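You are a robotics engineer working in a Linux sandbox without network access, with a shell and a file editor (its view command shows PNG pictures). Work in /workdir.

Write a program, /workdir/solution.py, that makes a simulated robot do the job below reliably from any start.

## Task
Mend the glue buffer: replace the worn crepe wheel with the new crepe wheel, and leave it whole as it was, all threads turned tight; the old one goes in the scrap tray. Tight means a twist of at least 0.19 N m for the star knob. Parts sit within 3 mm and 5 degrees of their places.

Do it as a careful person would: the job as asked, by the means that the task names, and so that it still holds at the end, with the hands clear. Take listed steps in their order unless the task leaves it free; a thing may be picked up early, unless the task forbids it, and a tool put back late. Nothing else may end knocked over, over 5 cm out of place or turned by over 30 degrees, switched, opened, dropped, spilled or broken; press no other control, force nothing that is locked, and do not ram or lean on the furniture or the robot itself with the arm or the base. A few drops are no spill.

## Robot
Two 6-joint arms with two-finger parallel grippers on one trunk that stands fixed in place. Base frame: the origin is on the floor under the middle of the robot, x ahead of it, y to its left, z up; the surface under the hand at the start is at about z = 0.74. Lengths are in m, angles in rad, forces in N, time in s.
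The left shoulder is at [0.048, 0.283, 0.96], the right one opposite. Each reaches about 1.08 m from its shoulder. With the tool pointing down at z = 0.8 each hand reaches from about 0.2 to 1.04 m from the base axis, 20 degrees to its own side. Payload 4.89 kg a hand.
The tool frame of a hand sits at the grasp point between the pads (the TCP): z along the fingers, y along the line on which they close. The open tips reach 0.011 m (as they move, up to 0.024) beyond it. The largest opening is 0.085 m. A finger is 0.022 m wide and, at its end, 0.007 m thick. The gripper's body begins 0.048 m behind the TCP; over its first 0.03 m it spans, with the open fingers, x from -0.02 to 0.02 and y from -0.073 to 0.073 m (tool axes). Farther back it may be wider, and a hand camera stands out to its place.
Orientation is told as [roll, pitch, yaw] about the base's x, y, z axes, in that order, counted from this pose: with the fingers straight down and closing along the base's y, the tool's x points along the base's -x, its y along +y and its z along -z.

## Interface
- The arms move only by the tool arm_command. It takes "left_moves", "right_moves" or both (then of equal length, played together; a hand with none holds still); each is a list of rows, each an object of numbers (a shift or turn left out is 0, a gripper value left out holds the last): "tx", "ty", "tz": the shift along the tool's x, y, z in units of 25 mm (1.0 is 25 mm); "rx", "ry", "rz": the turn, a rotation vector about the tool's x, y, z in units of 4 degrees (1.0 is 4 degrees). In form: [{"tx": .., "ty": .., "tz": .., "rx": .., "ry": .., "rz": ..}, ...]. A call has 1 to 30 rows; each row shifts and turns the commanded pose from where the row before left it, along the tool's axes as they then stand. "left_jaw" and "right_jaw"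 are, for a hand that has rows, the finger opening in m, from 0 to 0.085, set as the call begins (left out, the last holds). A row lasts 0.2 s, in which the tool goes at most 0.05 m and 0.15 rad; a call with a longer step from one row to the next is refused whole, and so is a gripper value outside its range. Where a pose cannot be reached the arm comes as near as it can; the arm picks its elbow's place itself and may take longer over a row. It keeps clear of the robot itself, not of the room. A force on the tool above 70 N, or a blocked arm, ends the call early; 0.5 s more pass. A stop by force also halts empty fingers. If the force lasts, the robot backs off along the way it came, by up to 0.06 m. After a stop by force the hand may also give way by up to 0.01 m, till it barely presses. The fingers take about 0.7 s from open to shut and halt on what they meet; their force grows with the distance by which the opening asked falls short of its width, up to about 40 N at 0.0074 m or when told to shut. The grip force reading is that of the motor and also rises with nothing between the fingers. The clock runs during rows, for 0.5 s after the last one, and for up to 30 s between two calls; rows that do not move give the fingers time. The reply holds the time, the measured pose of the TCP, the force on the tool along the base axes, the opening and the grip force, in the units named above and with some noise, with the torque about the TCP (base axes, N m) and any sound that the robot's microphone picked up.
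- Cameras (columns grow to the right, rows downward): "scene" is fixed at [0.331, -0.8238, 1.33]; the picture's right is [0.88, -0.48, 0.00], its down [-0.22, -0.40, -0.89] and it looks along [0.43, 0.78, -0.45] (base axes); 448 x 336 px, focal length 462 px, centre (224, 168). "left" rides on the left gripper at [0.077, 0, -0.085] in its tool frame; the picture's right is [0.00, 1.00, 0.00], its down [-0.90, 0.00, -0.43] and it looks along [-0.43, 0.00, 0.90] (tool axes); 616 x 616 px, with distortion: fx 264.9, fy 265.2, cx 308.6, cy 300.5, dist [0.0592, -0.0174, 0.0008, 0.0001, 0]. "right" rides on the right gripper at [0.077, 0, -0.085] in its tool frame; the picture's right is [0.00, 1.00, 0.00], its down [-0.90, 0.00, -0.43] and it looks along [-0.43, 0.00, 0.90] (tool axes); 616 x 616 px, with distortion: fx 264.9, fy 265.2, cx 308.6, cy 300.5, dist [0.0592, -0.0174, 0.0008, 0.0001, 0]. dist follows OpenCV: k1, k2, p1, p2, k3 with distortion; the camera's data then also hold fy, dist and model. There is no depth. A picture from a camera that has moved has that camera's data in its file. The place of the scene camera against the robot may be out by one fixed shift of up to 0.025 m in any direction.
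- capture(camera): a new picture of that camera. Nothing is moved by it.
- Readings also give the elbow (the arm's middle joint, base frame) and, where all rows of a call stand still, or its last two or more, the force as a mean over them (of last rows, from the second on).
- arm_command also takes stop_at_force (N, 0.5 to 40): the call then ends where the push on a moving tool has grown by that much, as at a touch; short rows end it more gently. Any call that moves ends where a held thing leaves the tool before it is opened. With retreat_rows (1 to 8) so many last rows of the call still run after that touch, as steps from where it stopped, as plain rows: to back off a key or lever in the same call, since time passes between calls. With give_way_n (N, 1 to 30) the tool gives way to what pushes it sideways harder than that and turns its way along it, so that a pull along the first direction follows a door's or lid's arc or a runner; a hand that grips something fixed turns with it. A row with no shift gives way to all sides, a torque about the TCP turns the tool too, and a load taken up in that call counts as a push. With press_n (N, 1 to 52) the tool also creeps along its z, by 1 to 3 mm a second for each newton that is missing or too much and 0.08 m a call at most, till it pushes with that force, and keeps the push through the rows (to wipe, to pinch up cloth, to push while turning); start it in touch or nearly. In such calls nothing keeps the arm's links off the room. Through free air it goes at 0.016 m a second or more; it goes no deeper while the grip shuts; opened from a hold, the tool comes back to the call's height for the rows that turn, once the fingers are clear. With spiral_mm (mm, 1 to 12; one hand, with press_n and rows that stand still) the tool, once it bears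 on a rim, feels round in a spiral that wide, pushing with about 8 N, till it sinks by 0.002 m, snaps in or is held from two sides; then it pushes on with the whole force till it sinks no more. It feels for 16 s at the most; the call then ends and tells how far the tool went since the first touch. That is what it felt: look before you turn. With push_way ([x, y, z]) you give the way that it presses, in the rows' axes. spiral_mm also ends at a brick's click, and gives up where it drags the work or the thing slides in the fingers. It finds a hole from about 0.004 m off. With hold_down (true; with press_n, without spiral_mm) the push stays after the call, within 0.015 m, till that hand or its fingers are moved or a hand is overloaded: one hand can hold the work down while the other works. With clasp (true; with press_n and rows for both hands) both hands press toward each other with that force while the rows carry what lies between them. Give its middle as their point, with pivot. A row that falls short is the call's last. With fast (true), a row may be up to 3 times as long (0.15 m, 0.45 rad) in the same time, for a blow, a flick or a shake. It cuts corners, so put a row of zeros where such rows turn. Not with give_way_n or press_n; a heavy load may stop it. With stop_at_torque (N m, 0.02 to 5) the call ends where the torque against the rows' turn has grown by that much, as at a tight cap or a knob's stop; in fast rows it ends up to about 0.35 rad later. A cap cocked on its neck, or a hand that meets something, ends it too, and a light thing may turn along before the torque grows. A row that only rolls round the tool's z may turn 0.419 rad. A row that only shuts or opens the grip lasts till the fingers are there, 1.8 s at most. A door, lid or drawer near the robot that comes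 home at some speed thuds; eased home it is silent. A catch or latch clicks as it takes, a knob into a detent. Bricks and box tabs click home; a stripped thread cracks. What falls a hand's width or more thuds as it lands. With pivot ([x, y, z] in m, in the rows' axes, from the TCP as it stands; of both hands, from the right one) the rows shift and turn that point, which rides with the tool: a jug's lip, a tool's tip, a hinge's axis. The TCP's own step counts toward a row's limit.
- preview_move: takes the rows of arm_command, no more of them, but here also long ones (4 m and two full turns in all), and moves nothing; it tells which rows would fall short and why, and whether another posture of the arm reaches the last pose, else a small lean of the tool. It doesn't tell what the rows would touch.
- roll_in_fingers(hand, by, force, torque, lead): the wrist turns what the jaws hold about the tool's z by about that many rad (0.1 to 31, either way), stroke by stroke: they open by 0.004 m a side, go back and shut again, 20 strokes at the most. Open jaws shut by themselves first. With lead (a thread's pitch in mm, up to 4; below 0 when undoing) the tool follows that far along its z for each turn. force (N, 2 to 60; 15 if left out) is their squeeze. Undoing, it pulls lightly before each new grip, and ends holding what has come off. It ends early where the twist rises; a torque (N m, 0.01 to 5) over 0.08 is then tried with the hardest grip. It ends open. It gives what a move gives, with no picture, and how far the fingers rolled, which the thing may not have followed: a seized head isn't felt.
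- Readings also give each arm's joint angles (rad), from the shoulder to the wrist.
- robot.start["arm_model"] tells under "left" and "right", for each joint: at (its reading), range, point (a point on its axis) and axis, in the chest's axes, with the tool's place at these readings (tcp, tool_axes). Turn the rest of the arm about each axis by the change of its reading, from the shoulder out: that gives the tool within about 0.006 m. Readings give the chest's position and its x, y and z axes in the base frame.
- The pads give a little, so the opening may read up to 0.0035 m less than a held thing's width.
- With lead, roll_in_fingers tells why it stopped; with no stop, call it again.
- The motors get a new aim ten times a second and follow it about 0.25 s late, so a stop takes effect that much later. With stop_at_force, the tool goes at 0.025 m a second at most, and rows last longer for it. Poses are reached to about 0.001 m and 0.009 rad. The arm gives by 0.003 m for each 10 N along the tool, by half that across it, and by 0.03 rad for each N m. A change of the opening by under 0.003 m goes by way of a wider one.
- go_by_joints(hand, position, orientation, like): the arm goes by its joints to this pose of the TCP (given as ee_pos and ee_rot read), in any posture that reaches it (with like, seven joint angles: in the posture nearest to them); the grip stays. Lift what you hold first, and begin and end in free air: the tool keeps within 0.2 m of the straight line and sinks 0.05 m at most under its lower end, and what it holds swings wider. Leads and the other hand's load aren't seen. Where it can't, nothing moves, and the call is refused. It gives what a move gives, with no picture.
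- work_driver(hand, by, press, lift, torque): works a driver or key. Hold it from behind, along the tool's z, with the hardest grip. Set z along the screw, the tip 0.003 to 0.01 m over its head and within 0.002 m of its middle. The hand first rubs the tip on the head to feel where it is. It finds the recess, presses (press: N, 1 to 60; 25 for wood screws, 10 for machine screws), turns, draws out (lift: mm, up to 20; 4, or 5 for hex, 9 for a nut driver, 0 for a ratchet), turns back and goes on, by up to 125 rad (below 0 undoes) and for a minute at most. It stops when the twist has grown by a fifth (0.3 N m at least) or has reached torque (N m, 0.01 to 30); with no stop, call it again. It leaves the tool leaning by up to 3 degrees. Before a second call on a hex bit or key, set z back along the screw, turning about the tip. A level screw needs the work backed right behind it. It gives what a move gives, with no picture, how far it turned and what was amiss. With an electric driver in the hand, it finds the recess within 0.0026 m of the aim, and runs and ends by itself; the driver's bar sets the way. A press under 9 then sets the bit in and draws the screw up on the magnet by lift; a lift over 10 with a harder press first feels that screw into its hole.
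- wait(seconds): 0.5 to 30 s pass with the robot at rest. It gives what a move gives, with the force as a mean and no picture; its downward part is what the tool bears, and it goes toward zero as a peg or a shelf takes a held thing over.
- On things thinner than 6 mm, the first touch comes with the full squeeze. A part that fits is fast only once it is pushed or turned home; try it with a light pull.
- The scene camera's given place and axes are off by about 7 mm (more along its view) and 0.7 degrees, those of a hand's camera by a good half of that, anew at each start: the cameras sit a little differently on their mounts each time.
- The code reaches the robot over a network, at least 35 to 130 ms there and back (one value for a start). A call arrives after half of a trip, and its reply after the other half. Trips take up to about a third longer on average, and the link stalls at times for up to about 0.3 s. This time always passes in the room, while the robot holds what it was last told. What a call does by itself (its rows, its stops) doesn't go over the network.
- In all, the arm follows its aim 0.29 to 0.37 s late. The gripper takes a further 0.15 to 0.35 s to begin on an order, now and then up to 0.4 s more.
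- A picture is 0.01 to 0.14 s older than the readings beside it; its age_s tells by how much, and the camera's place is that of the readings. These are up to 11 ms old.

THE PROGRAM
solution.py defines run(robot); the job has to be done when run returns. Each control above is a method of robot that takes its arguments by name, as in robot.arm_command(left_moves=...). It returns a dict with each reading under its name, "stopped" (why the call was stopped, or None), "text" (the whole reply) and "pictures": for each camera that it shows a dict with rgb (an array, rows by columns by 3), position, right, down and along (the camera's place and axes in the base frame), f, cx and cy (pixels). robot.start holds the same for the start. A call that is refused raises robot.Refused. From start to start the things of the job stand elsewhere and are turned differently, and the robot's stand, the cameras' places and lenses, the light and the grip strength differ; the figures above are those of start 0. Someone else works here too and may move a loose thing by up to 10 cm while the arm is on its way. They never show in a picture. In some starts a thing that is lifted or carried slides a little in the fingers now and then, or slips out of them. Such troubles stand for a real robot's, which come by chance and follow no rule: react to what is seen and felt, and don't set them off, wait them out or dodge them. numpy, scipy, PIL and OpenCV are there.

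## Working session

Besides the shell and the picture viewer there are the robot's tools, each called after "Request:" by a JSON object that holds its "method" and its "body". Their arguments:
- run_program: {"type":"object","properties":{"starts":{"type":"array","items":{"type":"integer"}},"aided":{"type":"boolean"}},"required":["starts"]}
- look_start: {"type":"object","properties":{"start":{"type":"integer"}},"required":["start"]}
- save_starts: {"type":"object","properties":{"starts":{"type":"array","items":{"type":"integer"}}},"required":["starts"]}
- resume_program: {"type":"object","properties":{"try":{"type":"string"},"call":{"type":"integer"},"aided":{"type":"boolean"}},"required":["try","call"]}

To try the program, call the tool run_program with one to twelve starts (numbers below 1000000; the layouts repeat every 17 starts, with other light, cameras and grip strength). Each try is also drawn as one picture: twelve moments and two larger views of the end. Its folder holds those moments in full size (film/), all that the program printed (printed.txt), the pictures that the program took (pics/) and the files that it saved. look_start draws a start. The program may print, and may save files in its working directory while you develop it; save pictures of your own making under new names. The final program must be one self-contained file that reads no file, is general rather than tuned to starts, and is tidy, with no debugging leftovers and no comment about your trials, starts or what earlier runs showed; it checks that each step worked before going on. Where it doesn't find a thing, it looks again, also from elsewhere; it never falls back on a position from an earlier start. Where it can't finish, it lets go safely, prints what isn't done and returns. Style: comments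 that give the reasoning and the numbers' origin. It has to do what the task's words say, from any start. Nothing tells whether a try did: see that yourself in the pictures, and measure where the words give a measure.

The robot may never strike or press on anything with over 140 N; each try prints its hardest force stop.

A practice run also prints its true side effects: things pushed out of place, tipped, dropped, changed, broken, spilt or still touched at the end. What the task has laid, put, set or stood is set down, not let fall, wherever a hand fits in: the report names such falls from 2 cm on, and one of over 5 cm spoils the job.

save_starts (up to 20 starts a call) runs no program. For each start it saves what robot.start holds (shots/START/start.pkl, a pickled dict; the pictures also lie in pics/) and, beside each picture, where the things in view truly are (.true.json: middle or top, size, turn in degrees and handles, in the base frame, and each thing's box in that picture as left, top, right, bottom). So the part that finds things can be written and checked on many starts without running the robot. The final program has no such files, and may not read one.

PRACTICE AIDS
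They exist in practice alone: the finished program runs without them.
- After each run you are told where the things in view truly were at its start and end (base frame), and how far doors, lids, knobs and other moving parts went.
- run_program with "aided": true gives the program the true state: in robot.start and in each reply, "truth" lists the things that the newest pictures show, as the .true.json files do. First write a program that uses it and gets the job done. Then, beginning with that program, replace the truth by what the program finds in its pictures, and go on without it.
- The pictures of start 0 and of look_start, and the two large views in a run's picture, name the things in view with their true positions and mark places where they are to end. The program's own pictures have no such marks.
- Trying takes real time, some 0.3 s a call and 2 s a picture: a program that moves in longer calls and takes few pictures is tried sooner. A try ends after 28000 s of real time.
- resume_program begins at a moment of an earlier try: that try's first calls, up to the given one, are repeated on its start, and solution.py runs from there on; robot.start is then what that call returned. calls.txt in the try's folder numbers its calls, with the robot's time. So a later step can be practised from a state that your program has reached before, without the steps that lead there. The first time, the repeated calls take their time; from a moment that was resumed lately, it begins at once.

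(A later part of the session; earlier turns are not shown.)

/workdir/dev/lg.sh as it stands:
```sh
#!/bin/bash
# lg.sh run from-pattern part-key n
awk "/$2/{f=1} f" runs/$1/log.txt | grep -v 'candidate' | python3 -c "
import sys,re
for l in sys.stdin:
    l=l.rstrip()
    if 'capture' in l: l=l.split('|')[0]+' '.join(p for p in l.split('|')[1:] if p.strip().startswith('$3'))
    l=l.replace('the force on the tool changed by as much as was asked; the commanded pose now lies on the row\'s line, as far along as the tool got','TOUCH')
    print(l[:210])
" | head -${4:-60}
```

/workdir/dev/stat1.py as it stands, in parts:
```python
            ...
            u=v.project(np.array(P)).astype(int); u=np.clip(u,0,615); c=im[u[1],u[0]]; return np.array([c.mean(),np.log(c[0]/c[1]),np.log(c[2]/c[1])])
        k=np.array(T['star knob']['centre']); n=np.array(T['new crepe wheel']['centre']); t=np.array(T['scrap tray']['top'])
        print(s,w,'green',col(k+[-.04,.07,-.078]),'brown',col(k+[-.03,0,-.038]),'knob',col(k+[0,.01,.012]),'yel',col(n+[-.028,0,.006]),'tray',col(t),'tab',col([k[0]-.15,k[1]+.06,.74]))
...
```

```bash
cd /workdir && for s in 25 30; do dev/lg.sh 028_start$s 'LET GO' star 1700 | grep -v '    fit' | grep -B12 -A5 'does not reach' | cut -c1-250; echo; done;  dev/lg.sh 028_start30 'LET GO' steel 1700 | grep -v '    fit' | grep -B7 -A50 'flange slipped' | cut -c1-250
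```

```text
  #150 t408.6 r n1 {'jaw': 0} [0.587 -0.071 0.773] e [ 0.5 -0.3  1.4] [-0.002 -0.403 1.665] F [0.03 0.06 0.11] T -0.010 w 35.100
  #151 t411.3 r n10  [0.615 0.053 0.832] e [-0.3  0.4  0.2] [0.000 0.002 1.836] F [ 0.2   0.44 -0.05] T 0.010 w 35.100
  #152 capture  star [0.614, 0.057, 0.814] y152.0 t67 
in hand star knob [[-1.1235  0.1654  0.8379] [-1.4337 -0.0129 -0.1122] [0.6104 0.0678 0.8084]]
  #153 t414.1 r n9  [0.611 0.068 0.814] e [0.4 0.  0.6] [-0.017 0.958 1.832] F [ 0.05 -0.3   0.54] T 0.010 w 35.100
  #154 t418.3 r n19 {'force': 4} [0.611 0.068 0.767] e [ 0.6 -0.8  9.1] [-0.017 0.958 1.832] F [-0.5  0.6  0.9] T 0.020 w 35.100 TOUCH
set down star knob True [ 0.7739 -0.7307 -0.7759] 10.704
  #155 t419.6 r n1 {'jaw': 0.054} [0.611 0.067 0.767] e [ 0.6 -0.9 -0.1] [-0.017 0.958 1.832] F [-0.19  0.07  0.07] T 0.000 w 54.000
  #156 t421.1 r n4  [0.603 0.099 0.790] e [ 1.9 -1.2  0.2] [-0.017 0.958 1.832] F [-0.35  0.31  0.35] T -0.020 w 54.000
  #157 t423.2 r n7  [0.602 0.099 0.954] e [ 0.6 -0.4 -0.9] [-0.017 0.958 1.832] F [-0.39 -0.6   0.9 ] T 0.010 w 54.000
  #158 t424.5 r n30 {'jaw': 0.085} [0.605 0.092 0.954] e [-33.7  80.7  -1.4] [-0.023 0.888 1.611] F [-0.4  0.6 -0.4] T -0.030 w 85.400
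  #159 t425.4 r n28 {'jaw': 0.085} [0.604 0.090 0.954] e [-35.   78.8  -1.7] [-0.015 0.879 1.597] F [ 0.2  0.1 -0.1] T -0.010 w 85.400
TROUBLE the right hand does not reach [0.64 0.01 0.96]
  #160 t426.3 r n1 {'jaw': 0.085} [0.604 0.090 0.954] e [0.1 0.  0.3] [-0.017 0.878 1.597] F [ 0.25  0.34 -0.27] T -0.010 w 85.400
  #161 t427.6 r n3  [0.604 0.090 0.954] e [ 0.1  0.  -0.4] [-0.017 0.878 1.597] F [-0.13  0.1  -0.03] T -0.010 w 85.400
  #162 t432.3 r n20 {'jaw': 0.085} [0.589 -0.060 1.070] e [-0.7  0.2  0.3] [0.005 0.000 -0.003] F [-0.02 -0.1   0.12] T -0.030 w 85.400
  #163 capture  star [0.614, 0.059, 0.752] y129.0 t0 
free spot [ 0.5899 -0.0622  0.7398] 0.090

  #122 t297.6 r n1 {'jaw': 0} [0.590 -0.072 0.774] e [-0.  -0.8  1. ] [-0.007 -0.400 1.657] F [0.22 0.02 0.17] T 0.020 w 35.100
  #123 t300.4 r n10  [0.607 0.053 0.836] e [ 0.1 -0.7  1.5] [-0.002 0.000 1.841] F [ 0.27 -0.25 -0.65] T 0.020 w 35.100
  #124 capture  star [0.606, 0.057, 0.816] y-155.0 t67 
in hand star knob [[-0.6552  0.0819  1.1523] [-2.9617 -0.7147  1.062 ] [0.6029 0.0684 0.8116]]
  #125 t303.3 r n9  [0.602 0.071 0.815] e [-0.4  0.2  0.8] [-0.012 0.958 1.838] F [-0.79 -0.32  0.23] T -0.010 w 35.100
  #126 t307.5 r n19 {'force': 4} [0.602 0.070 0.769] e [-0.5 -0.8  8.8] [-0.012 0.958 1.836] F [0.3 0.7 1. ] T 0.000 w 35.100 TOUCH
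set down star knob True [-0.5621 -0.7094 -0.9938] 10.985
  #127 t308.9 r n1 {'jaw': 0.054} [0.602 0.070 0.769] e [-0.5 -0.8  0.1] [-0.012 0.958 1.836] F [ 0.07 -0.09  0.3 ] T 0.000 w 54.000
  #128 t310.5 r n4  [0.592 0.102 0.791] e [-1.2 -0.6 -0.8] [-0.012 0.958 1.836] F [-0.38 -0.01  0.51] T -0.030 w 54.000
  #129 t312.6 r n7  [0.592 0.102 0.957] e [-0.9 -0.4  0.8] [-0.014 0.958 1.836] F [ 0.26 -0.39  0.79] T 0.010 w 54.000
  #130 t314.0 r n30 {'jaw': 0.085} [0.596 0.092 0.956] e [-34.   78.7  -0.6] [-0.010 0.868 1.580] F [-0.5  0.6 -0.5] T 0.010 w 85.400
  #131 t315.0 r n28 {'jaw': 0.085} [0.595 0.089 0.955] e [-34.4  76.   -2.2] [-0.016 0.850 1.533] F [ 0.1  0.  -0.5] T -0.030 w 85.400
TROUBLE the right hand does not reach [0.63 0.01 0.96]
  #132 t315.9 r n1 {'jaw': 0.085} [0.595 0.089 0.955] e [-0.1 -0.2  0.3] [-0.016 0.850 1.533] F [ 0.11  0.09 -0.16] T 0.030 w 85.400
  #133 t317.3 r n3  [0.595 0.089 0.956] e [-0.2 -0.5  0.1] [-0.016 0.850 1.533] F [0.02 0.05 0.31] T -0.010 w 85.400
  #134 t322.1 r n20 {'jaw': 0.085} [0.590 -0.060 1.072] e [ 0.5 -0.   0.8] [0.002 0.004 -0.003] F [0.13 0.02 0.16] T 0.030 w 85.400
  #135 capture  star [0.605, 0.06, 0.752] y-142.0 t0 
free spot [ 0.5899 -0.0621  0.741 ] 0.090

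on spindle flange [[-0.0497 -0.0403  0.0393] -2.573 0.000]
  #158 t361.8 r n3 {'jaw': 0.068} [0.801 -0.001 0.923] e [ 0.9 -1.1  0.3] [-0.002 0.000 0.358] F [ 0.14 -0.09 -0.47] T 0.010 w 68.400
  #159 t363.6 r n5 {'force': 8} [0.800 0.000 0.905] e [0.4 0.4 0.3] [-0.002 0.000 0.358] F [-0.1 -0.6  0.3] T 0.000 w 68.400
  #160 t365.8 r n1 {'jaw': 0} [0.800 0.000 0.905] e [0.4 0.5 0.3] [-0.002 -0.002 0.358] F [ 0.08 -0.08  0.3 ] T -0.020 w 44.400
  #161 t367.6 r n5 {'force': 12} [0.800 0.001 0.928] e [ 0.5  1.  -1.2] [-0.005 0.001 0.356] F [-0.9 -2.  -2.6] T -0.020 w 44.400
  #162 t369.6 r n16  [0.675 0.038 0.948] e [ 70.7 -19.6 128.5] [-0.002 0.000 0.358] F [ 2.2 -0.4 -1. ] T 0.030 w 0.000 the held thing left the tool; the commanded pose is now the measured one {'heard': 'thud'}
  #163 t371.4 r n1 {'jaw': 0.064} [0.676 0.039 0.951] e [1.  0.5 2.9] [-0.001 -0.005 0.358] F [-0.07  0.    0.14] T -0.010 w 63.700
TROUBLE the flange slipped out of the fingers
  #164 t372.8 r n1 {'jaw': 0.08} [0.676 0.039 0.951] e [1.  0.5 2.9] [-0.001 -0.005 0.358] F [-0.25  0.32  0.06] T -0.010 w 79.900
  #165 t374.1 r n3  [0.677 0.040 0.959] e [1.5 1.2 2.6] [-0.001 -0.005 0.358] F [-0.2   0.04  0.19] T 0.050 w 79.900
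  #166 t376.1 r n6 {'jaw': 0.085} [0.590 0.000 1.075] e [-0.3  0.3  4.4] [-0.002 -0.004 -0.005] F [-0.41 -0.21  0.24] T 0.020 w 85.000
  #167 capture  steel [0.928, 0.211, 0.746] y31.0 t180 
free spot [0.5959 0.0599 0.741 ] 0.090
  #168 t379.2 r n11 {'jaw': 0.085} [0.695 -0.007 0.956] e [-0.5 -0.3 -1.3] [-0.002 0.002 -1.136] F [0.57 0.15 0.29] T 0.010 w 85.000
  #169 capture  steel [0.928, 0.211, 0.746] y31.0 t180 
  #170 t382.9 r n14 {'jaw': 0.085} [0.674 0.039 0.956] e [-0.2  0.4 -1.5] [-0.003 0.002 0.464] F [0.01 0.08 0.21] T 0.030 w 85.000
  #171 capture  steel [0.928, 0.211, 0.746] y31.0 t180 
    fallen flange [0.715  0.0315 0.7592] 70.855 0.609
  #172 t389.9 r n8 {'jaw': 0.085} [0.721 0.031 0.955] e [-0.1 -0.7 -0.8] [-0.002 0.000 -0.347] F [0.08 0.15 0.02] T 0.000 w 85.000
  #173 t395.0 r n11 {'force': 8} [0.720 0.031 0.848] e [-0.4 -0.3 -1.6] [-0.002 0.000 -0.347] F [0.4 0.5 0.2] T 0.030 w 85.000
  #174 t396.3 r n3 {'jaw': 0.085} [0.719 0.032 0.845] e [-2.1  0.5 -1.3] [-0.002 0.000 -0.347] F [0.11 0.33 0.15] T -0.010 w 85.000
  #175 capture  steel [0.928, 0.211, 0.746] y31.0 t180 
  #176 t398.3 r n5  [0.720 0.032 0.954] e [-0.1  0.8 -1.9] [-0.002 0.000 -0.347] F [-0.26  0.01  0.41] T -0.040 w 85.000
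  #177 t400.8 r n9 {'jaw': 0.085} [0.641 -0.120 1.129] e [ 0.8  0.4 -1.8] [0.002 -0.104 -0.002] F [-0.16 -0.41 -0.05] T 0.000 w 85.000
  #178 capture  steel [0.928, 0.211, 0.746] y31.0 t180 
  #179 t406.7 r n12 {'jaw': 0.085} [0.609 -0.110 0.956] e [ 1.  -1.  -1.3] [0.004 0.003 -1.217] F [ 0.1   0.05 -0.53] T -0.020 w 85.000
  #180 capture  steel [0.928, 0.211, 0.746] y31.0 t180 
  #181 t410.4 r n14 {'jaw': 0.085} [0.591 -0.062 0.957] e [-0.2 -0.3 -0.3] [0.002 0.002 0.384] F [0.05 0.45 0.07] T 0.040 w 85.000
  #182 capture  steel [0.928, 0.211, 0.746] y31.0 t180 
    fallen flange [ 0.5949 -0.0602  0.7508] 158.366 0.430
  #183 t419.2 r n16 {'jaw': 0.085} [0.790 -0.252 0.957] e [ 0.7 -0.6  0. ] [0.000 0.003 -1.485] F [ 0.35 -0.24 -0.16] T 0.020 w 85.000
  #184 capture  steel [0.928, 0.211, 0.746] y31.0 t180 
  #185 t422.9 r n14 {'jaw': 0.085} [0.785 -0.203 0.958] e [ 0.3 -1.2  0.8] [0.000 0.002 0.115] F [ 0.01 -0.12  0.15] T -0.020 w 85.000
  #186 capture  steel [0.928, 0.211, 0.746] y31.0 t180 
    fallen flange [ 0.7852 -0.2156  0.7637] 80.422 0.435
  #187 t430.9 r n11 {'jaw': 0.085} [0.801 0.066 0.958] e [ 1.1 -0.1  0.7] [0.003 0.005 -1.098] F [-0.35  0.39  0.65] T -0.020 w 85.000
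  #188 capture  steel [0.928, 0.211, 0.746] y31.0 t180 
  #189 t434.6 r n14 {'jaw': 0.085} [0.777 0.100 0.957] e [0.1 0.4 0.4] [0.005 -0.002 0.505] F [ 0.07 -0.56  0.36] T 0.050 w 85.000
  #190 capture  steel [0.928, 0.211, 0.746] y31.0 t180 
  #191 t439.0 r n12 {'jaw': 0.085} [0.777 0.100 0.956] e [ 0.6 -0.6 -0.3] [0.000 -0.002 1.812] F [-0.14  0.1   0.04] T 0.000 w 85.000
  #192 t445.1 r n17 {'force': 8} [0.791 0.111 0.836] e [-4.5 -3.2 40. ] [0.003 -0.002 1.810] F [-0.5  0.6  1.3] T 0.010 w 85.000 TOUCH
TROUBLE something is in the right hand's way
  #193 t446.1 r n1 {'jaw': 0.085} [0.791 0.111 0.836] e [0.2 0.3 0.2] [0.002 -0.002 1.810] F [0.04 0.09 0.81] T -0.010 w 85.000
  #194 t448.0 r n6  [0.777 0.102 0.954] e [ 0.3  1.3 -2. ] [0.000 -0.004 1.810] F [-0.34  0.01  0.48] T -0.020 w 85.000
  #195 t451.8 r n15 {'jaw': 0.085} [0.591 -0.000 1.070] e [ 0.9 -0.2 -0.8] [0.002 0.000 0.003] F [-0.29 -0.1  -0.02] T -0.020 w 85.000
  #196 capture  steel [0.928, 0.211, 0.746] y31.0 t180 
free spot [0.6039 0.0579 0.741 ] 0.090
  #197 t454.9 r n11 {'jaw': 0.085} [0.696 -0.008 0.956] e [-0.2 -0.6 -1.2] [0.000 0.002 -1.136] F [ 0.37  0.1  -0.22] T 0.000 w 85.000
  #198 capture  steel [0.928, 0.211, 0.746] y31.0 t180 
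  #199 t458.6 r n14 {'jaw': 0.085} [0.674 0.038 0.956] e [-0.7 -0.4 -0.7] [0.000 0.000 0.464] F [-0.1   0.24  0.31] T -0.020 w 85.000
  #200 capture  steel [0.928, 0.211, 0.746] y31.0 t180 
    fallen flange [0.714  0.028  0.7667] 76.364 0.563
  #201 t465.7 r n8 {'jaw': 0.085} [0.640 -0.120 1.131] e [-0.3  0.1 -0.3] [0.000 -0.100 0.000] F [-0.33 -0.52  0.07] T -0.010 w 85.000
  #202 capture  steel [0.928, 0.211, 0.746] y31.0 t180 
  #203 t471.8 r n12 {'jaw': 0.085} [0.610 -0.111 0.957] e [-1.   0.3 -0.4] [0.003 -0.004 -1.220] F [-0.09 -0.04 -0.58] T -0.050 w 85.000
  #204 capture  steel [0.928, 0.211, 0.746] y31.0 t180 
  #205 t475.5 r n14 {'jaw': 0.085} [0.594 -0.063 0.957] e [0.7 1.  0.2] [0.000 -0.002 0.377] F [-0.09 -0.11 -0.05] T 0.040 w 85.000
  #206 capture  steel [0.928, 0.211, 0.746] y31.0 t180 
```

```bash
cd /workdir && sed -n '/#187 /,/#192 /p' runs/028_start30/log.txt | cut -c1-200 | grep -v capture; ls runs/028_start30/pics | sed -n '1,200p' | tr '\n' ' '; cat mont.py
```

```text
  #187 t430.9 r n11 {'jaw': 0.085} [0.801 0.066 0.958] e [ 1.1 -0.1  0.7] [0.003 0.005 -1.098] F [-0.35  0.39  0.65] T -0.020 w 85.000  
  #189 t434.6 r n14 {'jaw': 0.085} [0.777 0.100 0.957] e [0.1 0.4 0.4] [0.005 -0.002 0.505] F [ 0.07 -0.56  0.36] T 0.050 w 85.000  
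      candidate [0.9278 0.2114 0.741 ] 1.000
      candidate [0.8878 0.1104 0.741 ] 0.204
      candidate [0.8428 0.1344 0.741 ] 0.129
    fit flange [0.9276 0.2104 0.741 ] 0.000 -0.209 0.928
  #191 t439.0 r n12 {'jaw': 0.085} [0.777 0.100 0.956] e [ 0.6 -0.6 -0.3] [0.000 -0.002 1.812] F [-0.14  0.1   0.04] T 0.000 w 85.000  
  #192 t445.1 r n17 {'force': 8} [0.791 0.111 0.836] e [-4.5 -3.2 40. ] [0.003 -0.002 1.810] F [-0.5  0.6  1.3] T 0.010 w 85.000 the force on the tool changed by as much as was asked; the commanded po
000_left.json 000_left.png 000_right.json 000_right.png 000_scene.json 000_scene.png 003_right.json 003_right.png 006_right.json 006_right.png 008_right.json 008_right.png 010_right.json 010_right.png 013_right.json 013_right.png 015_right.json 015_right.png 019_right.json 019_right.png 021_right.json 021_right.png 024_right.json 024_right.png 026_right.json 026_right.png 029_right.json 029_right.png 098_right.json 098_right.png 100_right.json 100_right.png 102_right.json 102_right.png 105_right.json 105_right.png 107_right.json 107_right.png 110_right.json 110_right.png 112_right.json 112_right.png 114_right.json 114_right.png 119_right.json 119_right.png 123_right.json 123_right.png 132_right.json 132_right.png 141_right.json 141_right.png 143_right.json 143_right.png 146_right.json 146_right.png 148_right.json 148_right.png 155_right.json 155_right.png 167_right.json 167_right.png 169_right.json 169_right.png 171_right.json 171_right.png 174_right.json 174_right.png 179_right.json 179_right.png 187_right.json 187_right.png 189_right.json 189_right.png 191_right.json 191_right.png 202_right.json 202_right.png 204_right.json 204_right.png 206_right.json 206_right.png 211_right.json 211_right.png 214_right.json 214_right.png 216_right.json 216_right.png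 218_right.json 218_right.png 221_right.json 221_right.png 223_right.json 223_right.png 225_right.json 225_right.png 227_right.json 227_right.png 234_right.json 234_right.png 236_right.json 236_right.png 238_right.json 238_right.png 240_right.json 240_right.png 243_right.json 243_right.png 245_right.json 245_right.png 247_right.json 247_right.png 249_right.json 249_right.png 251_right.json 251_right.png 254_right.json 254_right.png 260_right.json 260_right.png 262_right.json 262_right.png 264_right.json 264_right.png 269_right.json 269_right.png 272_right.json 272_right.png 274_right.json 274_right.png 276_right.json 276_right.png 279_right.json 279_right.png 281_right.json 281_right.png 283_right.json 283_right.png 285_right.json 285_right.png 292_right.json 292_right.png 294_right.json 294_right.png 296_right.json 296_right.png 300_right.json 300_right.png 303_right.json 303_right.png 305_right.json 305_right.png 308_right.json 308_right.png 310_right.json 310_right.png 312_right.json 312_right.png 314_right.json 314_right.png 316_right.json 316_right.png import pickle,sys,numpy as np,cv2
from PIL import Image
def mont(ims,cols,labels=None):
    h=max(i.shape[0] for i in ims); w=max(i.shape[1] for i in ims)
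    rows=(len(ims)+cols-1)//cols
    M=np.zeros((rows*h,cols*w,3),np.uint8)
    for k,i in enumerate(ims):
        i=np.ascontiguousarray(i).copy()
        if labels: cv2.putText(i,str(labels[k]),(5,20),0,0.6,(255,0,255),2)
        M[k//cols*h:k//cols*h+i.shape[0],k%cols*w:k%cols*w+i.shape[1]]=i
    return M
if __name__=='__main__':
    D=[pickle.load(open(f'shots/{s}/start.pkl','rb')) for s in range(17)]
    Image.fromarray(mont([d['pictures']['scene']['rgb'] for d in D],4,list(range(17)))).save('m_scene.png')
    for part,(a,b) in enumerate([(0,6),(6,12),(12,17)]):
        ims=[];lab=[]
        for s in range(a,b):
            for c in ('right','left'):
                ims.append(D[s]['pictures'][c]['rgb'][60:500]); lab.append(f'{s}{c[0]}')
        Image.fromarray(mont(ims,4,lab)).save(f'm_hand{part}.png')
```

```bash
cd /workdir && dev/lg.sh 028_start27 'LET GO' '' 700 | grep -v '    fit' | sed 's/new crepe//' | cut -c1-260 | head -70
```

```text
LET GO new wheel in 0.090
TROUBLE (practice) the new wheel was let go
  #146 t303.3 r n1 {'jaw': 0.064} [0.786 -0.069 0.979] e [-0.  -0.7  0.1] [-0.002 -0.001 0.044] F [ 0.01 -0.09 -0.1 ] T 0.020 w 63.900
  #147 t304.7 r n3  [0.786 -0.069 0.979] e [-0.  -0.7  0.1] [-0.002 -0.001 0.044] F [-0.19 -0.22  0.01] T -0.010 w 63.900
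  #148 t307.9 r n12 {'jaw': 0.085} [0.793 -0.137 0.958] e [-0.3  0.6  1.1] [-0.001 0.002 -1.337] F [0.32 0.11 0.06] T 0.000 w 84.700
  #149 capture  new [0.616, -0.378, 0.782] y-91.0 t90   steel [0.59, 0.061, 0.746] y-81.0 t0   star [0.26, 0.108, 0.012] y-99.0 t180   worn [0.583, 0.192, 0.76] y8.0 t0   scrap [0.775, 0.29, 0.744] y-125.0 t
  #150 t311.6 r n14 {'jaw': 0.085} [0.782 -0.089 0.957] e [ 0.1 -0.6  0.6] [-0.004 0.000 0.267] F [ 0.06 -0.07 -0.04] T -0.010 w 84.700
  #151 capture  new [0.616, -0.378, 0.782] y-91.0 t90   steel [0.59, 0.061, 0.746] y-81.0 t0   star [0.26, 0.108, 0.012] y-99.0 t180   worn [0.583, 0.192, 0.76] y8.0 t0   scrap [0.775, 0.29, 0.744] y-125.0 t   
  #152 t317.2 r n14 {'jaw': 0.085} [0.793 -0.137 0.957] e [-0.1  0.2  1. ] [-0.004 0.000 -1.339] F [ 0.06 -0.09 -0.25] T 0.020 w 84.700
  #153 capture  new [0.616, -0.378, 0.782] y-91.0 t90   steel [0.59, 0.061, 0.746] y-81.0 t0   star [0.26, 0.108, 0.012] y-99.0 t180   worn [0.583, 0.192, 0.76] y8.0 t0   scrap [0.775, 0.29, 0.744] y-125.0 t
  #154 t320.9 r n14 {'jaw': 0.085} [0.782 -0.089 0.956] e [ 0.2  0.  -0.8] [-0.004 -0.002 0.258] F [0.15 0.32 0.1 ] T -0.040 w 84.700
  #155 capture  new [0.616, -0.378, 0.782] y-91.0 t90   steel [0.59, 0.061, 0.746] y-81.0 t0   star [0.26, 0.108, 0.012] y-99.0 t180   worn [0.583, 0.192, 0.76] y8.0 t0   scrap [0.775, 0.29, 0.744] y-125.0 t   
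    fallen new wheel [ 0.8836 -0.0663  0.8642] 102.735 0.322
  #156 t334.8 r n8 {'jaw': 0.085} [0.640 -0.121 1.131] e [ 0.4 -0.8  1. ] [-0.001 -0.099 0.000] F [-0.63 -0.14  0.59] T -0.010 w 84.700
  #157 capture  new [0.616, -0.378, 0.782] y-91.0 t90   steel [0.59, 0.061, 0.746] y-81.0 t0   star [0.26, 0.108, 0.012] y-99.0 t180   worn [0.583, 0.192, 0.76] y8.0 t0   scrap [0.775, 0.29, 0.744] y-125.0 t
  #158 t340.6 r n16 {'jaw': 0.085} [0.602 -0.434 0.957] e [-0.6 -0.1  0.1] [0.000 0.000 -1.778] F [ 0.08 -0.87 -0.53] T -0.030 w 84.700
  #159 capture  new [0.616, -0.378, 0.782] y-91.0 t90   steel [0.59, 0.061, 0.746] y-81.0 t0   star [0.26, 0.108, 0.012] y-99.0 t180   worn [0.583, 0.192, 0.76] y8.0 t0   scrap [0.775, 0.29, 0.744] y-125.0 t
  #160 t344.3 r n14 {'jaw': 0.085} [0.613 -0.385 0.956] e [ 1.   0.1 -0.7] [-0.002 0.002 -0.174] F [ 0.01 -0.22 -0.31] T 0.020 w 84.700
  #161 capture  new [0.616, -0.378, 0.782] y-91.0 t90   steel [0.59, 0.061, 0.746] y-81.0 t0   star [0.26, 0.108, 0.012] y-99.0 t180   worn [0.583, 0.192, 0.76] y8.0 t0   scrap [0.775, 0.29, 0.744] y-125.0 t
    fallen new wheel [ 0.5958 -0.3775  0.7825] 89.820 0.920
  #162 t358.9 r n12 {'jaw': 0.085} [0.616 -0.379 0.851] e [ 0.  -0.7 -0. ] [-0.002 -0.002 1.146] F [ 0.27  0.03 -0.36] T 0.030 w 84.700
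  #163 capture  new [0.616, -0.378, 0.782] y-91.0 t90   steel [0.59, 0.061, 0.746] y-81.0 t0   star [0.26, 0.108, 0.012] y-99.0 t180   worn [0.583, 0.192, 0.76] y8.0 t0   scrap [0.775, 0.29, 0.744] y-125.0 t
  #164 t361.4 r n5  [0.615 -0.377 0.956] e [-1.   0.7  0.4] [-0.002 -0.002 1.146] F [-0.78  0.13 -0.03] T 0.010 w 84.700
  #165 t364.4 r n11 {'jaw': 0.085} [0.590 -0.161 1.069] e [-0.2 -0.5 -0.9] [0.002 0.003 0.005] F [-0.45  0.14  0.13] T 0.020 w 84.700
  #166 capture  new [0.616, -0.378, 0.782] y-91.0 t90   steel [0.59, 0.061, 0.746] y-81.0 t0   star [0.26, 0.108, 0.012] y-99.0 t180   worn [0.583, 0.192, 0.76] y8.0 t0   scrap [0.775, 0.29, 0.744] y-125.0 t
free spot [ 0.5879 -0.1802  0.7404] 0.090
  #167 t370.2 r n24 {'jaw': 0.085} [0.608 -0.378 0.956] e [-0.2 -0.1  0.8] [-0.003 0.000 -3.068] F [ 0.05 -0.37  0.05] T 0.010 w 84.700
  #168 t374.4 r n9 {'force': 8} [0.608 -0.378 0.869] e [-0.5 -0.1  0.1] [-0.004 0.000 -3.066] F [ 0.4 -0.3  0.1] T -0.010 w 84.700
  #169 t375.8 r n3 {'jaw': 0.085} [0.608 -0.378 0.866] e [-0.6 -0.  -0. ] [-0.004 0.000 -3.066] F [-0.07 -0.21  0.21] T -0.030 w 84.700
  #170 t379.2 r n13 {'force': 8} [0.608 -0.378 0.816] e [-0.2 -0.4  0.2] [-0.004 0.000 -3.066] F [ 0.5 -0.1  0.3] T 0.000 w 84.700
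  #171 t381.6 r n8 {'force': 8} [0.608 -0.378 0.787] e [-0.3 -0.3  1.1] [-0.002 0.000 -3.066] F [ 0.1 -1.4  0.4] T 0.000 w 85.200
  #172 t383.6 r n1 {'jaw': 0} [0.609 -0.378 0.787] e [ 0.1 -0.1  1.5] [0.000 0.002 -3.067] F [ 0.17 -0.34  2.03] T -0.020 w 83.200
  #173 t390.4 r n30  [0.592 -0.229 0.843] e [-0.5 -0.9  0.3] [0.002 -0.005 0.651] F [-0.1 -0.2 -2.6] T -0.010 w 82.700
  #174 t393.6 r n12  [0.586 -0.173 0.843] e [-0.3 -0.3  0.4] [-0.002 0.000 2.028] F [ 0.01  0.19 -1.68] T 0.000 w 82.700
  #175 capture  new [0.589, -0.179, 0.837] y-153.0 t90   steel [0.59, 0.061, 0.746] y-81.0 t0   star [0.26, 0.108, 0.012] y-99.0 t180   worn [0.583, 0.192, 0.76] y8.0 t0   scrap [0.775, 0.29, 0.744] y-125.0 t
in hand new wheel [[-1.2498  0.2193  0.411 ] [44.2362  1.5675 -6.3106] [ 0.5799 -0.1608  0.8373]]
  #176 t396.6 r n9  [0.584 -0.174 0.826] e [-0.1 -0.2  1.3] [-0.031 0.958 2.014] F [-0.12 -0.43 -1.27] T 0.000 w 82.700
  #177 t400.9 r n19 {'force': 4} [0.585 -0.173 0.778] e [0.7 0.  8.7] [-0.032 0.956 2.014] F [ 0.3  0.6 -0.4] T 0.000 w 82.700 TOUCH
set down new wheel True [ 0.6818 -0.0382 -1.046 ] 35.373
  #178 t402.6 r n1 {'jaw': 0.085} [0.585 -0.173 0.779] e [0.8 0.2 0.4] [-0.032 0.956 2.014] F [-0.04 -0.03 -0.4 ] T 0.000 w 85.300
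  #179 t404.2 r n4  [0.570 -0.143 0.801] e [ 0.5  0.8 -0.1] [-0.032 0.956 2.014] F [ 0.04  0.1  -0.02] T 0.010 w 85.300
  #180 t406.2 r n6  [0.568 -0.143 0.956] e [-1.6  1.4  0.7] [-0.032 0.956 2.014] F [-0.62  0.14  0.13] T 0.000 w 85.300
  #181 t413.0 r n30 {'jaw': 0.085} [0.596 -0.225 0.957] e [ 0.8 -0.3  0.4] [0.002 0.061 -1.189] F [-0.1 -0.2  0.1] T -0.010 w 85.300
  #182 t414.5 r n4 {'jaw': 0.085} [0.598 -0.230 0.956] e [ 1.2 -0.7 -0. ] [0.000 0.003 -1.405] F [ 0.29 -0.2   0.13] T 0.010 w 85.300
  #183 capture  new [0.582, -0.163, 0.76] y-75.0 t0   steel [0.59, 0.061, 0.746] y-81.0 t0   star [0.26, 0.108, 0.012] y-99.0 t180   worn [0.583, 0.192, 0.76] y8.0 t0   scrap [0.775, 0.29, 0.744] y-125.0 t
  #184 t418.2 r n14 {'jaw': 0.085} [0.590 -0.181 0.957] e [ 1.2 -0.5  0.3] [-0.003 0.002 0.195] F [ 0.26  0.17 -0.1 ] T 0.050 w 85.300
  #185 capture  new [0.582, -0.163, 0.76] y-75.0 t0   steel [0.59, 0.061, 0.746] y-81.0 t0   star [0.26, 0.108, 0.012] y-99.0 t180   worn [0.583, 0.192, 0.76] y8.0 t0   scrap [0.775, 0.29, 0.744] y-125.0 t
  #186 t422.4 r n12 {'jaw': 0.085} [0.583 -0.165 0.821] e [ 1.4 -1.3  0.5] [0.005 0.002 1.534] F [ 0.3  -0.03 -0.21] T 0.010 w 85.300
  #187 capture  new [0.582, -0.163, 0.76] y-75.0 t0   steel [0.59, 0.061, 0.746] y-81.0 t0   star [0.26, 0.108, 0.012] y-99.0 t180   worn [0.583, 0.192, 0.76] y8.0 t0   scrap [0.775, 0.29, 0.744] y-125.0 t
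  #188 t424.2 r n3 {'jaw': 0.058} [0.582 -0.164 0.811] e [ 0.2 -0.5  0.5] [0.000 -0.005 1.534] F [ 0.05 -0.13 -0.37] T 0.000 w 58.200
  #189 t426.0 r n5 {'force': 8} [0.582 -0.164 0.791] e [ 0.6 -0.5 -0.6] [-0.001 -0.005 1.534] F [-0.1  0.3 -0.7] T -0.010 w 58.200
  #190 t428.3 r n1 {'jaw': 0} [0.582 -0.163 0.791] e [ 0.1  0.1 -0.1] [0.002 0.000 1.534] F [0.08 0.02 0.35] T 0.000 w 37.400
  #191 t430.2 r n6  [0.581 -0.163 0.846] e [-0.6  0.1 -1. ] [0.004 0.002 1.534] F [-0.39 -0.05 -1.27] T -0.010 w 37.400
  #192 capture  new [0.581, -0.163, 0.815] y-75.0 t1   steel [0.59, 0.061, 0.746] y-81.0 t0   star [0.26, 0.108, 0.012] y-99.0 t180   worn [0.583, 0.192, 0.76] y8.0 t0   scrap [0.775, 0.29, 0.744] y-125.0 t
in hand new wheel [[-0.2865 -0.0536 -0.2512] [-0.0276  0.256   0.3025] [ 0.5809 -0.1632  0.7948]]
  #193 t433.0 r n29  [0.604 -0.146 0.846] e [-195.8 -146.1 -131.3] [0.002 0.000 0.935] F [ 0.9 -0.2  0.7] T 0.020 w 0.000 the held thing left the tool; the commanded pose is now the measured one
  #194 t434.8 r n1 {'jaw': 0.054} [0.603 -0.147 0.846] e [-0.4 -0.4 -0.1] [0.002 0.000 0.941] F [-0.13 -0.07 -0.1 ] T -0.010 w 54.700
TROUBLE the new wheel slipped out of the fingers
  #195 t436.3 r n1 {'jaw': 0.071} [0.604 -0.147 0.846] e [-0.3 -0.4 -0.1] [0.002 0.000 0.941] F [-0.06  0.21 -0.24] T 0.020 w 70.400
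  #196 t438.1 r n5  [0.603 -0.148 0.957] e [-0.9 -1.8  1.4] [0.002 0.000 0.941] F [-0.65 -0.29  0.49] T 0.010 w 70.400
  #197 t442.7 r n19 {'jaw': 0.085} [0.615 -0.194 0.955] e [ 0.3  0.6 -1.2] [-0.002 0.002 -1.351] F [-0.19  0.12 -0.02] T 0.040 w 85.200
  #198 capture  new [0.582, -0.162, 0.76] y-81.0 t0   steel [0.59, 0.061, 0.746] y-81.0 t0   star [0.26, 0.108, 0.012] y-99.0 t180   worn [0.583, 0.192, 0.76] y8.0 t0   scrap [0.775, 0.29, 0.744] y-125.0 t
  #199 t446.4 r n14 {'jaw': 0.085} [0.605 -0.145 0.956] e [ 1.1  0.5 -0.8] [-0.003 0.000 0.242] F [-0.06  0.27 -0.21] T 0.000 w 85.200
  #200 capture  new [0.582, -0.162, 0.76] y-81.0 t0   steel [0.59, 0.061, 0.746] y-81.0 t0   star [0.26, 0.108, 0.012] y-99.0 t180   worn [0.583, 0.192, 0.76] y8.0 t0   scrap [0.775, 0.29, 0.744] y-125.0 t
  #201 t450.3 r n10 {'jaw': 0.085} [0.583 -0.163 0.956] e [0.7 0.  0.2] [-0.002 -0.002 -0.817] F [-0.09 -0.22 -0.14] T 0.020 w 85.200
  #202 t456.4 r n14 {'force': 8} [0.583 -0.163 0.825] e [ 0.9 -0.2  1.1] [-0.002 -0.002 -0.817] F [ 0.4 -0.9  0.5] T 0.010 w 85.200
  #203 t457.8 r n3 {'jaw': 0.085} [0.583 -0.163 0.821] e [ 0.8 -0.2  0.1] [-0.002 -0.002 -0.817] F [-0.09  0.    0.26] T 0.040 w 85.200
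  #204 capture  new [0.582, -0.162, 0.76] y-81.0 t0   steel [0.59, 0.061, 0.746] y-81.0 t0   star [0.26, 0.108, 0.012] y-99.0 t180   worn [0.583, 0.192, 0.76] y8.0 t0   scrap [0.775, 0.29, 0.744] y-125.0 t
  #205 t459.6 r n3 {'jaw': 0.058} [0.581 -0.162 0.810] e [-0.9  0.3 -0. ] [-0.002 -0.002 -0.817] F [ 0.02  0.21 -0.01] T -0.030 w 58.500
  #206 t461.4 r n5 {'force': 8} [0.581 -0.164 0.792] e [-0.5 -1.   0.4] [-0.002 -0.002 -0.817] F [ 0.1  0.7 -0.2] T 0.000 w 58.500Traceback (most recent call last):
  File "<string>", line 7, in <module>
    print(l[:210])
    ~~~~~^^^^^^^^^
BrokenPipeError: [Errno 32] Broken pipe
```

```bash
cd /workdir && sed -n '1,/LET GO/p' runs/028_start27/log.txt | grep -v -E 'candidate|    fit' | sed -n '/#8[0-9] /,$p' | python3 -c "
import sys
for l in sys.stdin:
    l=l.rstrip()
    if 'capture' in l: l=l.split('|')[0]+' '.join(p for p in l.split('|')[1:] if not p.strip().startswith('scrap'))
    print(l[:200])" | tail -70
```

```text
  #87 t183.8 r n1 {'jaw': 0} [0.799 -0.000 0.903] e [-1.2 -0.1 -0.9] [-0.002 -0.004 0.358] F [0.13 0.   0.2 ] T 0.030 w 44.400
  #88 t185.7 r n6 {'force': 12} [0.800 -0.000 0.928] e [-0.3 -0.2 -1.4] [-0.002 -0.004 0.358] F [-0.1 -0.2 -1.3] T -0.020 w 44.400
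  #89 t189.9 r n17  [0.590 0.061 0.819] e [1.  0.3 1. ] [-0.002 0.000 0.552] F [-0.08 -0.28 -1.48] T 0.000 w 44.400
  #90 capture  new [0.821, -0.236, 0.76] y-59.0 t0   steel [0.591, 0.062, 0.802] y-81.0 t0   star [0.59, -0.06, 0.752] y-15.0 t0   worn [0.8, 0.0, 0.86] y-90.0 t0 
in hand flange [[ 0.0859 -0.0542 -0.0908] [ 0.0649 -0.1918 -0.0051] [0.5909 0.0619 0.7966]]
  #91 t191.5 r n3  [0.589 0.061 0.808] e [ 0.1 -0.5  0.4] [-0.002 0.000 0.552] F [ 0.09  0.14 -1.53] T 0.000 w 44.400
  #92 t195.7 r n19 {'force': 4} [0.590 0.061 0.763] e [ 0.7 -0.2  9.8] [-0.002 -0.002 0.552] F [-0.8  0.6  1.4] T 0.010 w 44.400 the force on the tool changed by as much as was asked; the commanded po
set down flange True [ 0.7943 -0.3163 -0.12  ] 0.101
  #93 t197.1 r n1 {'jaw': 0.064} [0.589 0.060 0.763] e [-0.2 -1.1  0.2] [-0.002 -0.002 0.552] F [ 0.2  -0.05 -0.11] T -0.010 w 63.800
  #94 t198.7 r n4  [0.588 0.061 0.803] e [-0.9 -0.4 -0.1] [-0.002 -0.002 0.552] F [-0.23 -0.1   0.23] T 0.010 w 63.800
  #95 t200.6 r n6  [0.589 0.061 0.956] e [0.2 0.2 0.9] [-0.002 -0.002 0.552] F [-0.41  0.03  0.25] T -0.020 w 63.800
  #96 t202.6 r n6 {'jaw': 0.085} [0.591 0.161 1.072] e [0.6 0.7 1.2] [0.002 0.000 0.002] F [-0.18  0.33  0.74] T 0.030 w 84.700
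  #97 capture  new [0.821, -0.236, 0.76] y-59.0 t0   steel [0.59, 0.061, 0.746] y-81.0 t0   star [0.59, -0.06, 0.752] y-15.0 t0   worn [0.8, 0.0, 0.86] y-90.0 t0 
free spot [0.5819 0.1918 0.7404] 0.090
  #98 t205.8 r n11 {'jaw': 0.085} [0.816 -0.050 0.955] e [-0.5 -2.4 -1. ] [-0.002 -0.004 -1.239] F [ 0.24 -0.17 -0.16] T -0.010 w 84.700
  #99 capture  new [0.821, -0.236, 0.76] y-59.0 t0   steel [0.59, 0.061, 0.746] y-81.0 t0   star [0.59, -0.06, 0.752] y-15.0 t0   worn [0.8, 0.0, 0.86] y-90.0 t0 
  #100 t209.4 r n14 {'jaw': 0.085} [0.800 -0.000 0.957] e [0.2 0.2 0.3] [-0.002 0.000 0.359] F [ 0.1  -0.11  0.26] T -0.010 w 84.700
  #101 capture  new [0.821, -0.236, 0.76] y-59.0 t0   steel [0.59, 0.061, 0.746] y-81.0 t0   star [0.59, -0.06, 0.752] y-15.0 t0   worn [0.8, 0.0, 0.86] y-90.0 t0 
on spindle worn wheel [[ 0.0007 -0.0215 -0.018 ] 89.412 0.000]
  #102 t211.7 r n4 {'jaw': 0.058} [0.801 -0.000 0.910] e [ 1.3  0.1 -0.5] [-0.002 0.000 0.358] F [ 0.34  0.27 -0.22] T 0.010 w 57.900
  #103 t213.5 r n5 {'force': 8} [0.800 -0.000 0.892] e [0.3 0.  0.1] [-0.002 0.000 0.358] F [-0.4 -0.5  0. ] T 0.000 w 57.900
  #104 t215.7 r n1 {'jaw': 0} [0.800 -0.000 0.892] e [0.3 0.  0.2] [-0.002 -0.002 0.358] F [0.01 0.33 0.06] T -0.020 w 37.900
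  #105 t218.2 r n14 {'force': 12} [0.800 0.000 0.915] e [  0.4   0.2 -41.4] [0.000 0.002 0.358] F [-0.6  0.7  0.4] T 0.020 w 7.500 the force on the tool changed by as much as was asked; the commanded 
  #106 t219.7 r n1 {'jaw': 0.054} [0.801 0.000 0.915] e [0.8 0.3 0. ] [0.000 -0.002 0.358] F [-0.48  0.06 -0.73] T 0.000 w 54.600
TROUBLE the worn wheel slipped out of the fingers
  #107 t221.1 r n1 {'jaw': 0.071} [0.801 0.000 0.915] e [ 0.8  0.3 -0.1] [0.000 -0.002 0.358] F [-0.21 -0.02  0.01] T -0.010 w 70.900
  #108 t222.7 r n4  [0.799 0.000 0.956] e [-0.9  0.5  1. ] [0.000 -0.002 0.358] F [-0.39  0.33  0.36] T -0.010 w 70.900
  #109 t225.5 r n10 {'jaw': 0.085} [0.590 0.160 1.073] e [ 0.4 -0.3  2.2] [-0.002 -0.004 0.000] F [-0.36 -0.08  0.26] T 0.000 w 85.100
  #110 capture  new [0.821, -0.236, 0.76] y-59.0 t0   steel [0.59, 0.061, 0.746] y-81.0 t0   star [0.59, -0.06, 0.752] y-15.0 t0   worn [0.8, 0.0, 0.86] y-90.0 t0 
free spot [0.5839 0.1918 0.7404] 0.090
  #111 t228.6 r n11 {'jaw': 0.085} [0.818 -0.050 0.956] e [ 2.2 -2.1 -0.8] [0.000 0.003 -1.241] F [ 0.52 -0.03  0.25] T -0.010 w 85.100
  #112 capture  new [0.821, -0.236, 0.76] y-59.0 t0   steel [0.59, 0.061, 0.746] y-81.0 t0   star [0.59, -0.06, 0.752] y-15.0 t0   worn [0.8, 0.0, 0.86] y-90.0 t0 
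  #113 t232.3 r n14 {'jaw': 0.085} [0.799 -0.000 0.957] e [-0.5 -0.2  0.5] [0.002 0.002 0.360] F [-0.01  0.16  0.2 ] T 0.010 w 85.100
  #114 capture  new [0.821, -0.236, 0.76] y-59.0 t0   steel [0.59, 0.061, 0.746] y-81.0 t0   star [0.59, -0.06, 0.752] y-15.0 t0   worn [0.8, 0.0, 0.86] y-90.0 t0 
on spindle worn wheel [[-0.0184 -0.0297 -0.0851] 89.036 0.000]
  #115 t234.6 r n4 {'jaw': 0.058} [0.800 0.000 0.910] e [-0.1  0.4 -0.3] [0.002 0.001 0.358] F [ 0.52 -0.13 -0.46] T -0.020 w 58.200
  #116 t236.4 r n5 {'force': 8} [0.800 0.000 0.892] e [-0.   0.3  0.8] [0.002 0.001 0.358] F [ 0.5 -0.7 -0.3] T -0.020 w 58.200
  #117 t238.0 r n1 {'jaw': 0} [0.800 -0.000 0.892] e [-0.   0.1  0.9] [0.000 0.001 0.358] F [-0.14 -0.51  0.45] T -0.010 w 38.000
  #118 t241.6 r n14 {'force': 12} [0.800 0.000 0.955] e [ 0.4  0.3 -1.3] [0.002 0.001 0.358] F [ 0.1 -0.1 -1.9] T -0.020 w 38.000
  #119 t247.8 r n27  [0.584 0.193 0.847] e [-0.3  1.3 -0.8] [0.000 0.002 2.003] F [-0.25 -0.06 -1.65] T 0.010 w 37.500
  #120 capture  new [0.821, -0.236, 0.76] y-59.0 t0   steel [0.59, 0.061, 0.746] y-81.0 t0   star [0.59, -0.06, 0.752] y-15.0 t0   worn [0.584, 0.193, 0.814] y8.0 t0 
in hand worn wheel [[ 0.1732 -0.1556  0.3577] [ 0.321  -0.2151 -4.5185] [0.5838 0.1929 0.7943]]
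  #121 t249.6 r n3  [0.584 0.193 0.837] e [-0.4  0.5 -0.8] [0.009 0.005 2.004] F [-0.21  0.1  -1.51] T 0.020 w 37.500
  #122 t253.8 r n19 {'force': 4} [0.583 0.192 0.793] e [-0.7 -0.2 10.4] [0.007 0.005 2.004] F [-0.1 -1.   0.4] T -0.010 w 37.500 the force on the tool changed by as much as was asked; the commanded po
set down worn wheel True [-0.9289 -0.0328 -0.0095] 0.093
  #123 t255.2 r n1 {'jaw': 0.054} [0.583 0.192 0.793] e [-0.8 -0.2  0. ] [0.007 0.005 2.004] F [ 0.1  -0.05 -0.14] T 0.020 w 53.600
  #124 t256.8 r n4  [0.584 0.193 0.833] e [-0.4  0.1 -0.2] [0.007 0.005 2.004] F [-0.25 -0.08  0.41] T 0.010 w 54.000
  #125 t258.8 r n6  [0.583 0.192 0.955] e [-0.5 -0.5 -0.1] [0.007 0.005 2.004] F [-0.51  0.1   0.44] T -0.030 w 54.000
  #126 t263.1 r n18 {'jaw': 0.085} [0.638 -0.120 1.131] e [-2.4  0.2  0.8] [-0.002 -0.099 0.004] F [ 0.   -0.33  0.27] T 0.010 w 85.100
  #127 capture  new [0.821, -0.236, 0.76] y-59.0 t0   steel [0.59, 0.061, 0.746] y-81.0 t0   star [0.59, -0.06, 0.752] y-15.0 t0   worn [0.583, 0.192, 0.76] y8.0 t0 
  #128 t268.6 r n14 {'jaw': 0.085} [0.823 -0.287 0.957] e [-0.1 -1.6  0.2] [-0.002 0.002 -1.529] F [ 0.61 -0.01 -0.17] T 0.010 w 85.100
  #129 capture  new [0.821, -0.236, 0.76] y-59.0 t0   steel [0.59, 0.061, 0.746] y-81.0 t0   star [0.59, -0.06, 0.752] y-15.0 t0   worn [0.583, 0.192, 0.76] y8.0 t0 
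  #130 t272.3 r n14 {'jaw': 0.085} [0.822 -0.236 0.956] e [ 0.3 -0.7 -0.3] [0.000 0.000 0.063] F [-0.03  0.09 -0.19] T 0.010 w 85.100
  #131 capture  new [0.821, -0.236, 0.76] y-59.0 t0   steel [0.59, 0.061, 0.746] y-81.0 t0   star [0.59, -0.06, 0.752] y-15.0 t0   worn [0.583, 0.192, 0.76] y8.0 t0 
  #132 t275.6 r n6 {'jaw': 0.085} [0.822 -0.237 0.821] e [ 0.3 -0.8  0.6] [-0.004 0.000 -0.197] F [ 0.09  0.23 -0.11] T -0.010 w 85.100
  #133 capture  new [0.749, -0.254, 0.76] y-62.0 t0   steel [0.59, 0.061, 0.746] y-81.0 t0   star [0.59, -0.06, 0.752] y-15.0 t0   worn [0.583, 0.192, 0.76] y8.0 t0 
  #134 t278.8 r n6  [0.822 -0.237 0.955] e [ 1.1 -0.1 -0.4] [-0.004 0.000 -0.197] F [-0.23 -0.06  0.68] T 0.030 w 85.100
  #135 t280.4 r n4 {'jaw': 0.085} [0.749 -0.252 0.954] e [-0.1  2.3 -1.8] [-0.002 -0.001 0.044] F [-0.48 -0.41 -0.23] T 0.000 w 85.100
  #136 t286.4 r n14 {'force': 8} [0.749 -0.254 0.823] e [ 0.1  0.4 -0.2] [-0.002 -0.001 0.044] F [ 0.5 -0.1  0.3] T 0.000 w 85.100
  #137 t287.8 r n3 {'jaw': 0.085} [0.749 -0.254 0.821] e [0.3 0.4 0.4] [-0.002 -0.001 0.044] F [-0.04  0.13 -0.35] T 0.010 w 85.100
  #138 capture  new [0.749, -0.254, 0.76] y-62.0 t0   steel [0.59, 0.061, 0.746] y-81.0 t0   star [0.59, -0.06, 0.752] y-15.0 t0   worn [0.583, 0.192, 0.76] y8.0 t0 
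  #139 t289.7 r n3 {'jaw': 0.058} [0.749 -0.254 0.810] e [-0.1  0.2 -0. ] [-0.002 -0.001 0.044] F [ 0.06 -0.13 -0.19] T 0.010 w 58.300
  #140 t291.5 r n5 {'force': 8} [0.749 -0.254 0.793] e [0.1 0.3 1.2] [-0.002 -0.001 0.044] F [-0.4 -0.6  1.3] T -0.010 w 58.300
  #141 t293.8 r n1 {'jaw': 0} [0.749 -0.254 0.793] e [-0.   0.4  1.3] [-0.003 -0.001 0.044] F [-0.11  0.24  0.12] T 0.010 w 37.900
  #142 t295.8 r n6  [0.750 -0.255 0.848] e [ 1.1 -0.9 -0.2] [-0.002 -0.001 0.044] F [-0.38 -0.03 -1.22] T -0.010 w 37.900
  #143 capture  new [0.75, -0.255, 0.815] y-62.0 t0   steel [0.59, 0.061, 0.746] y-81.0 t0   star [0.59, -0.06, 0.752] y-15.0 t0   worn [0.583, 0.192, 0.76] y8.0 t0 
in hand new wheel [[-0.0646  0.0522 -0.0553] [-0.0747 -0.4616 -0.4968] [ 0.7498 -0.2552  0.7954]]
  #144 t300.0 r n15  [0.782 -0.089 0.979] e [-0.5 -0.4  0.3] [-0.002 -0.001 0.044] F [ 0.21  0.64 -1.3 ] T 0.040 w 37.900
  #145 t302.0 r n6 {'jaw': 0.048} [0.786 -0.069 0.979] e [-0.  -0.7  0.1] [-0.002 -0.001 0.044] F [-0.1   0.03  0.02] T 0.020 w 47.900  {'heard': 'thud'}
LET GO new wheel in 0.090
```

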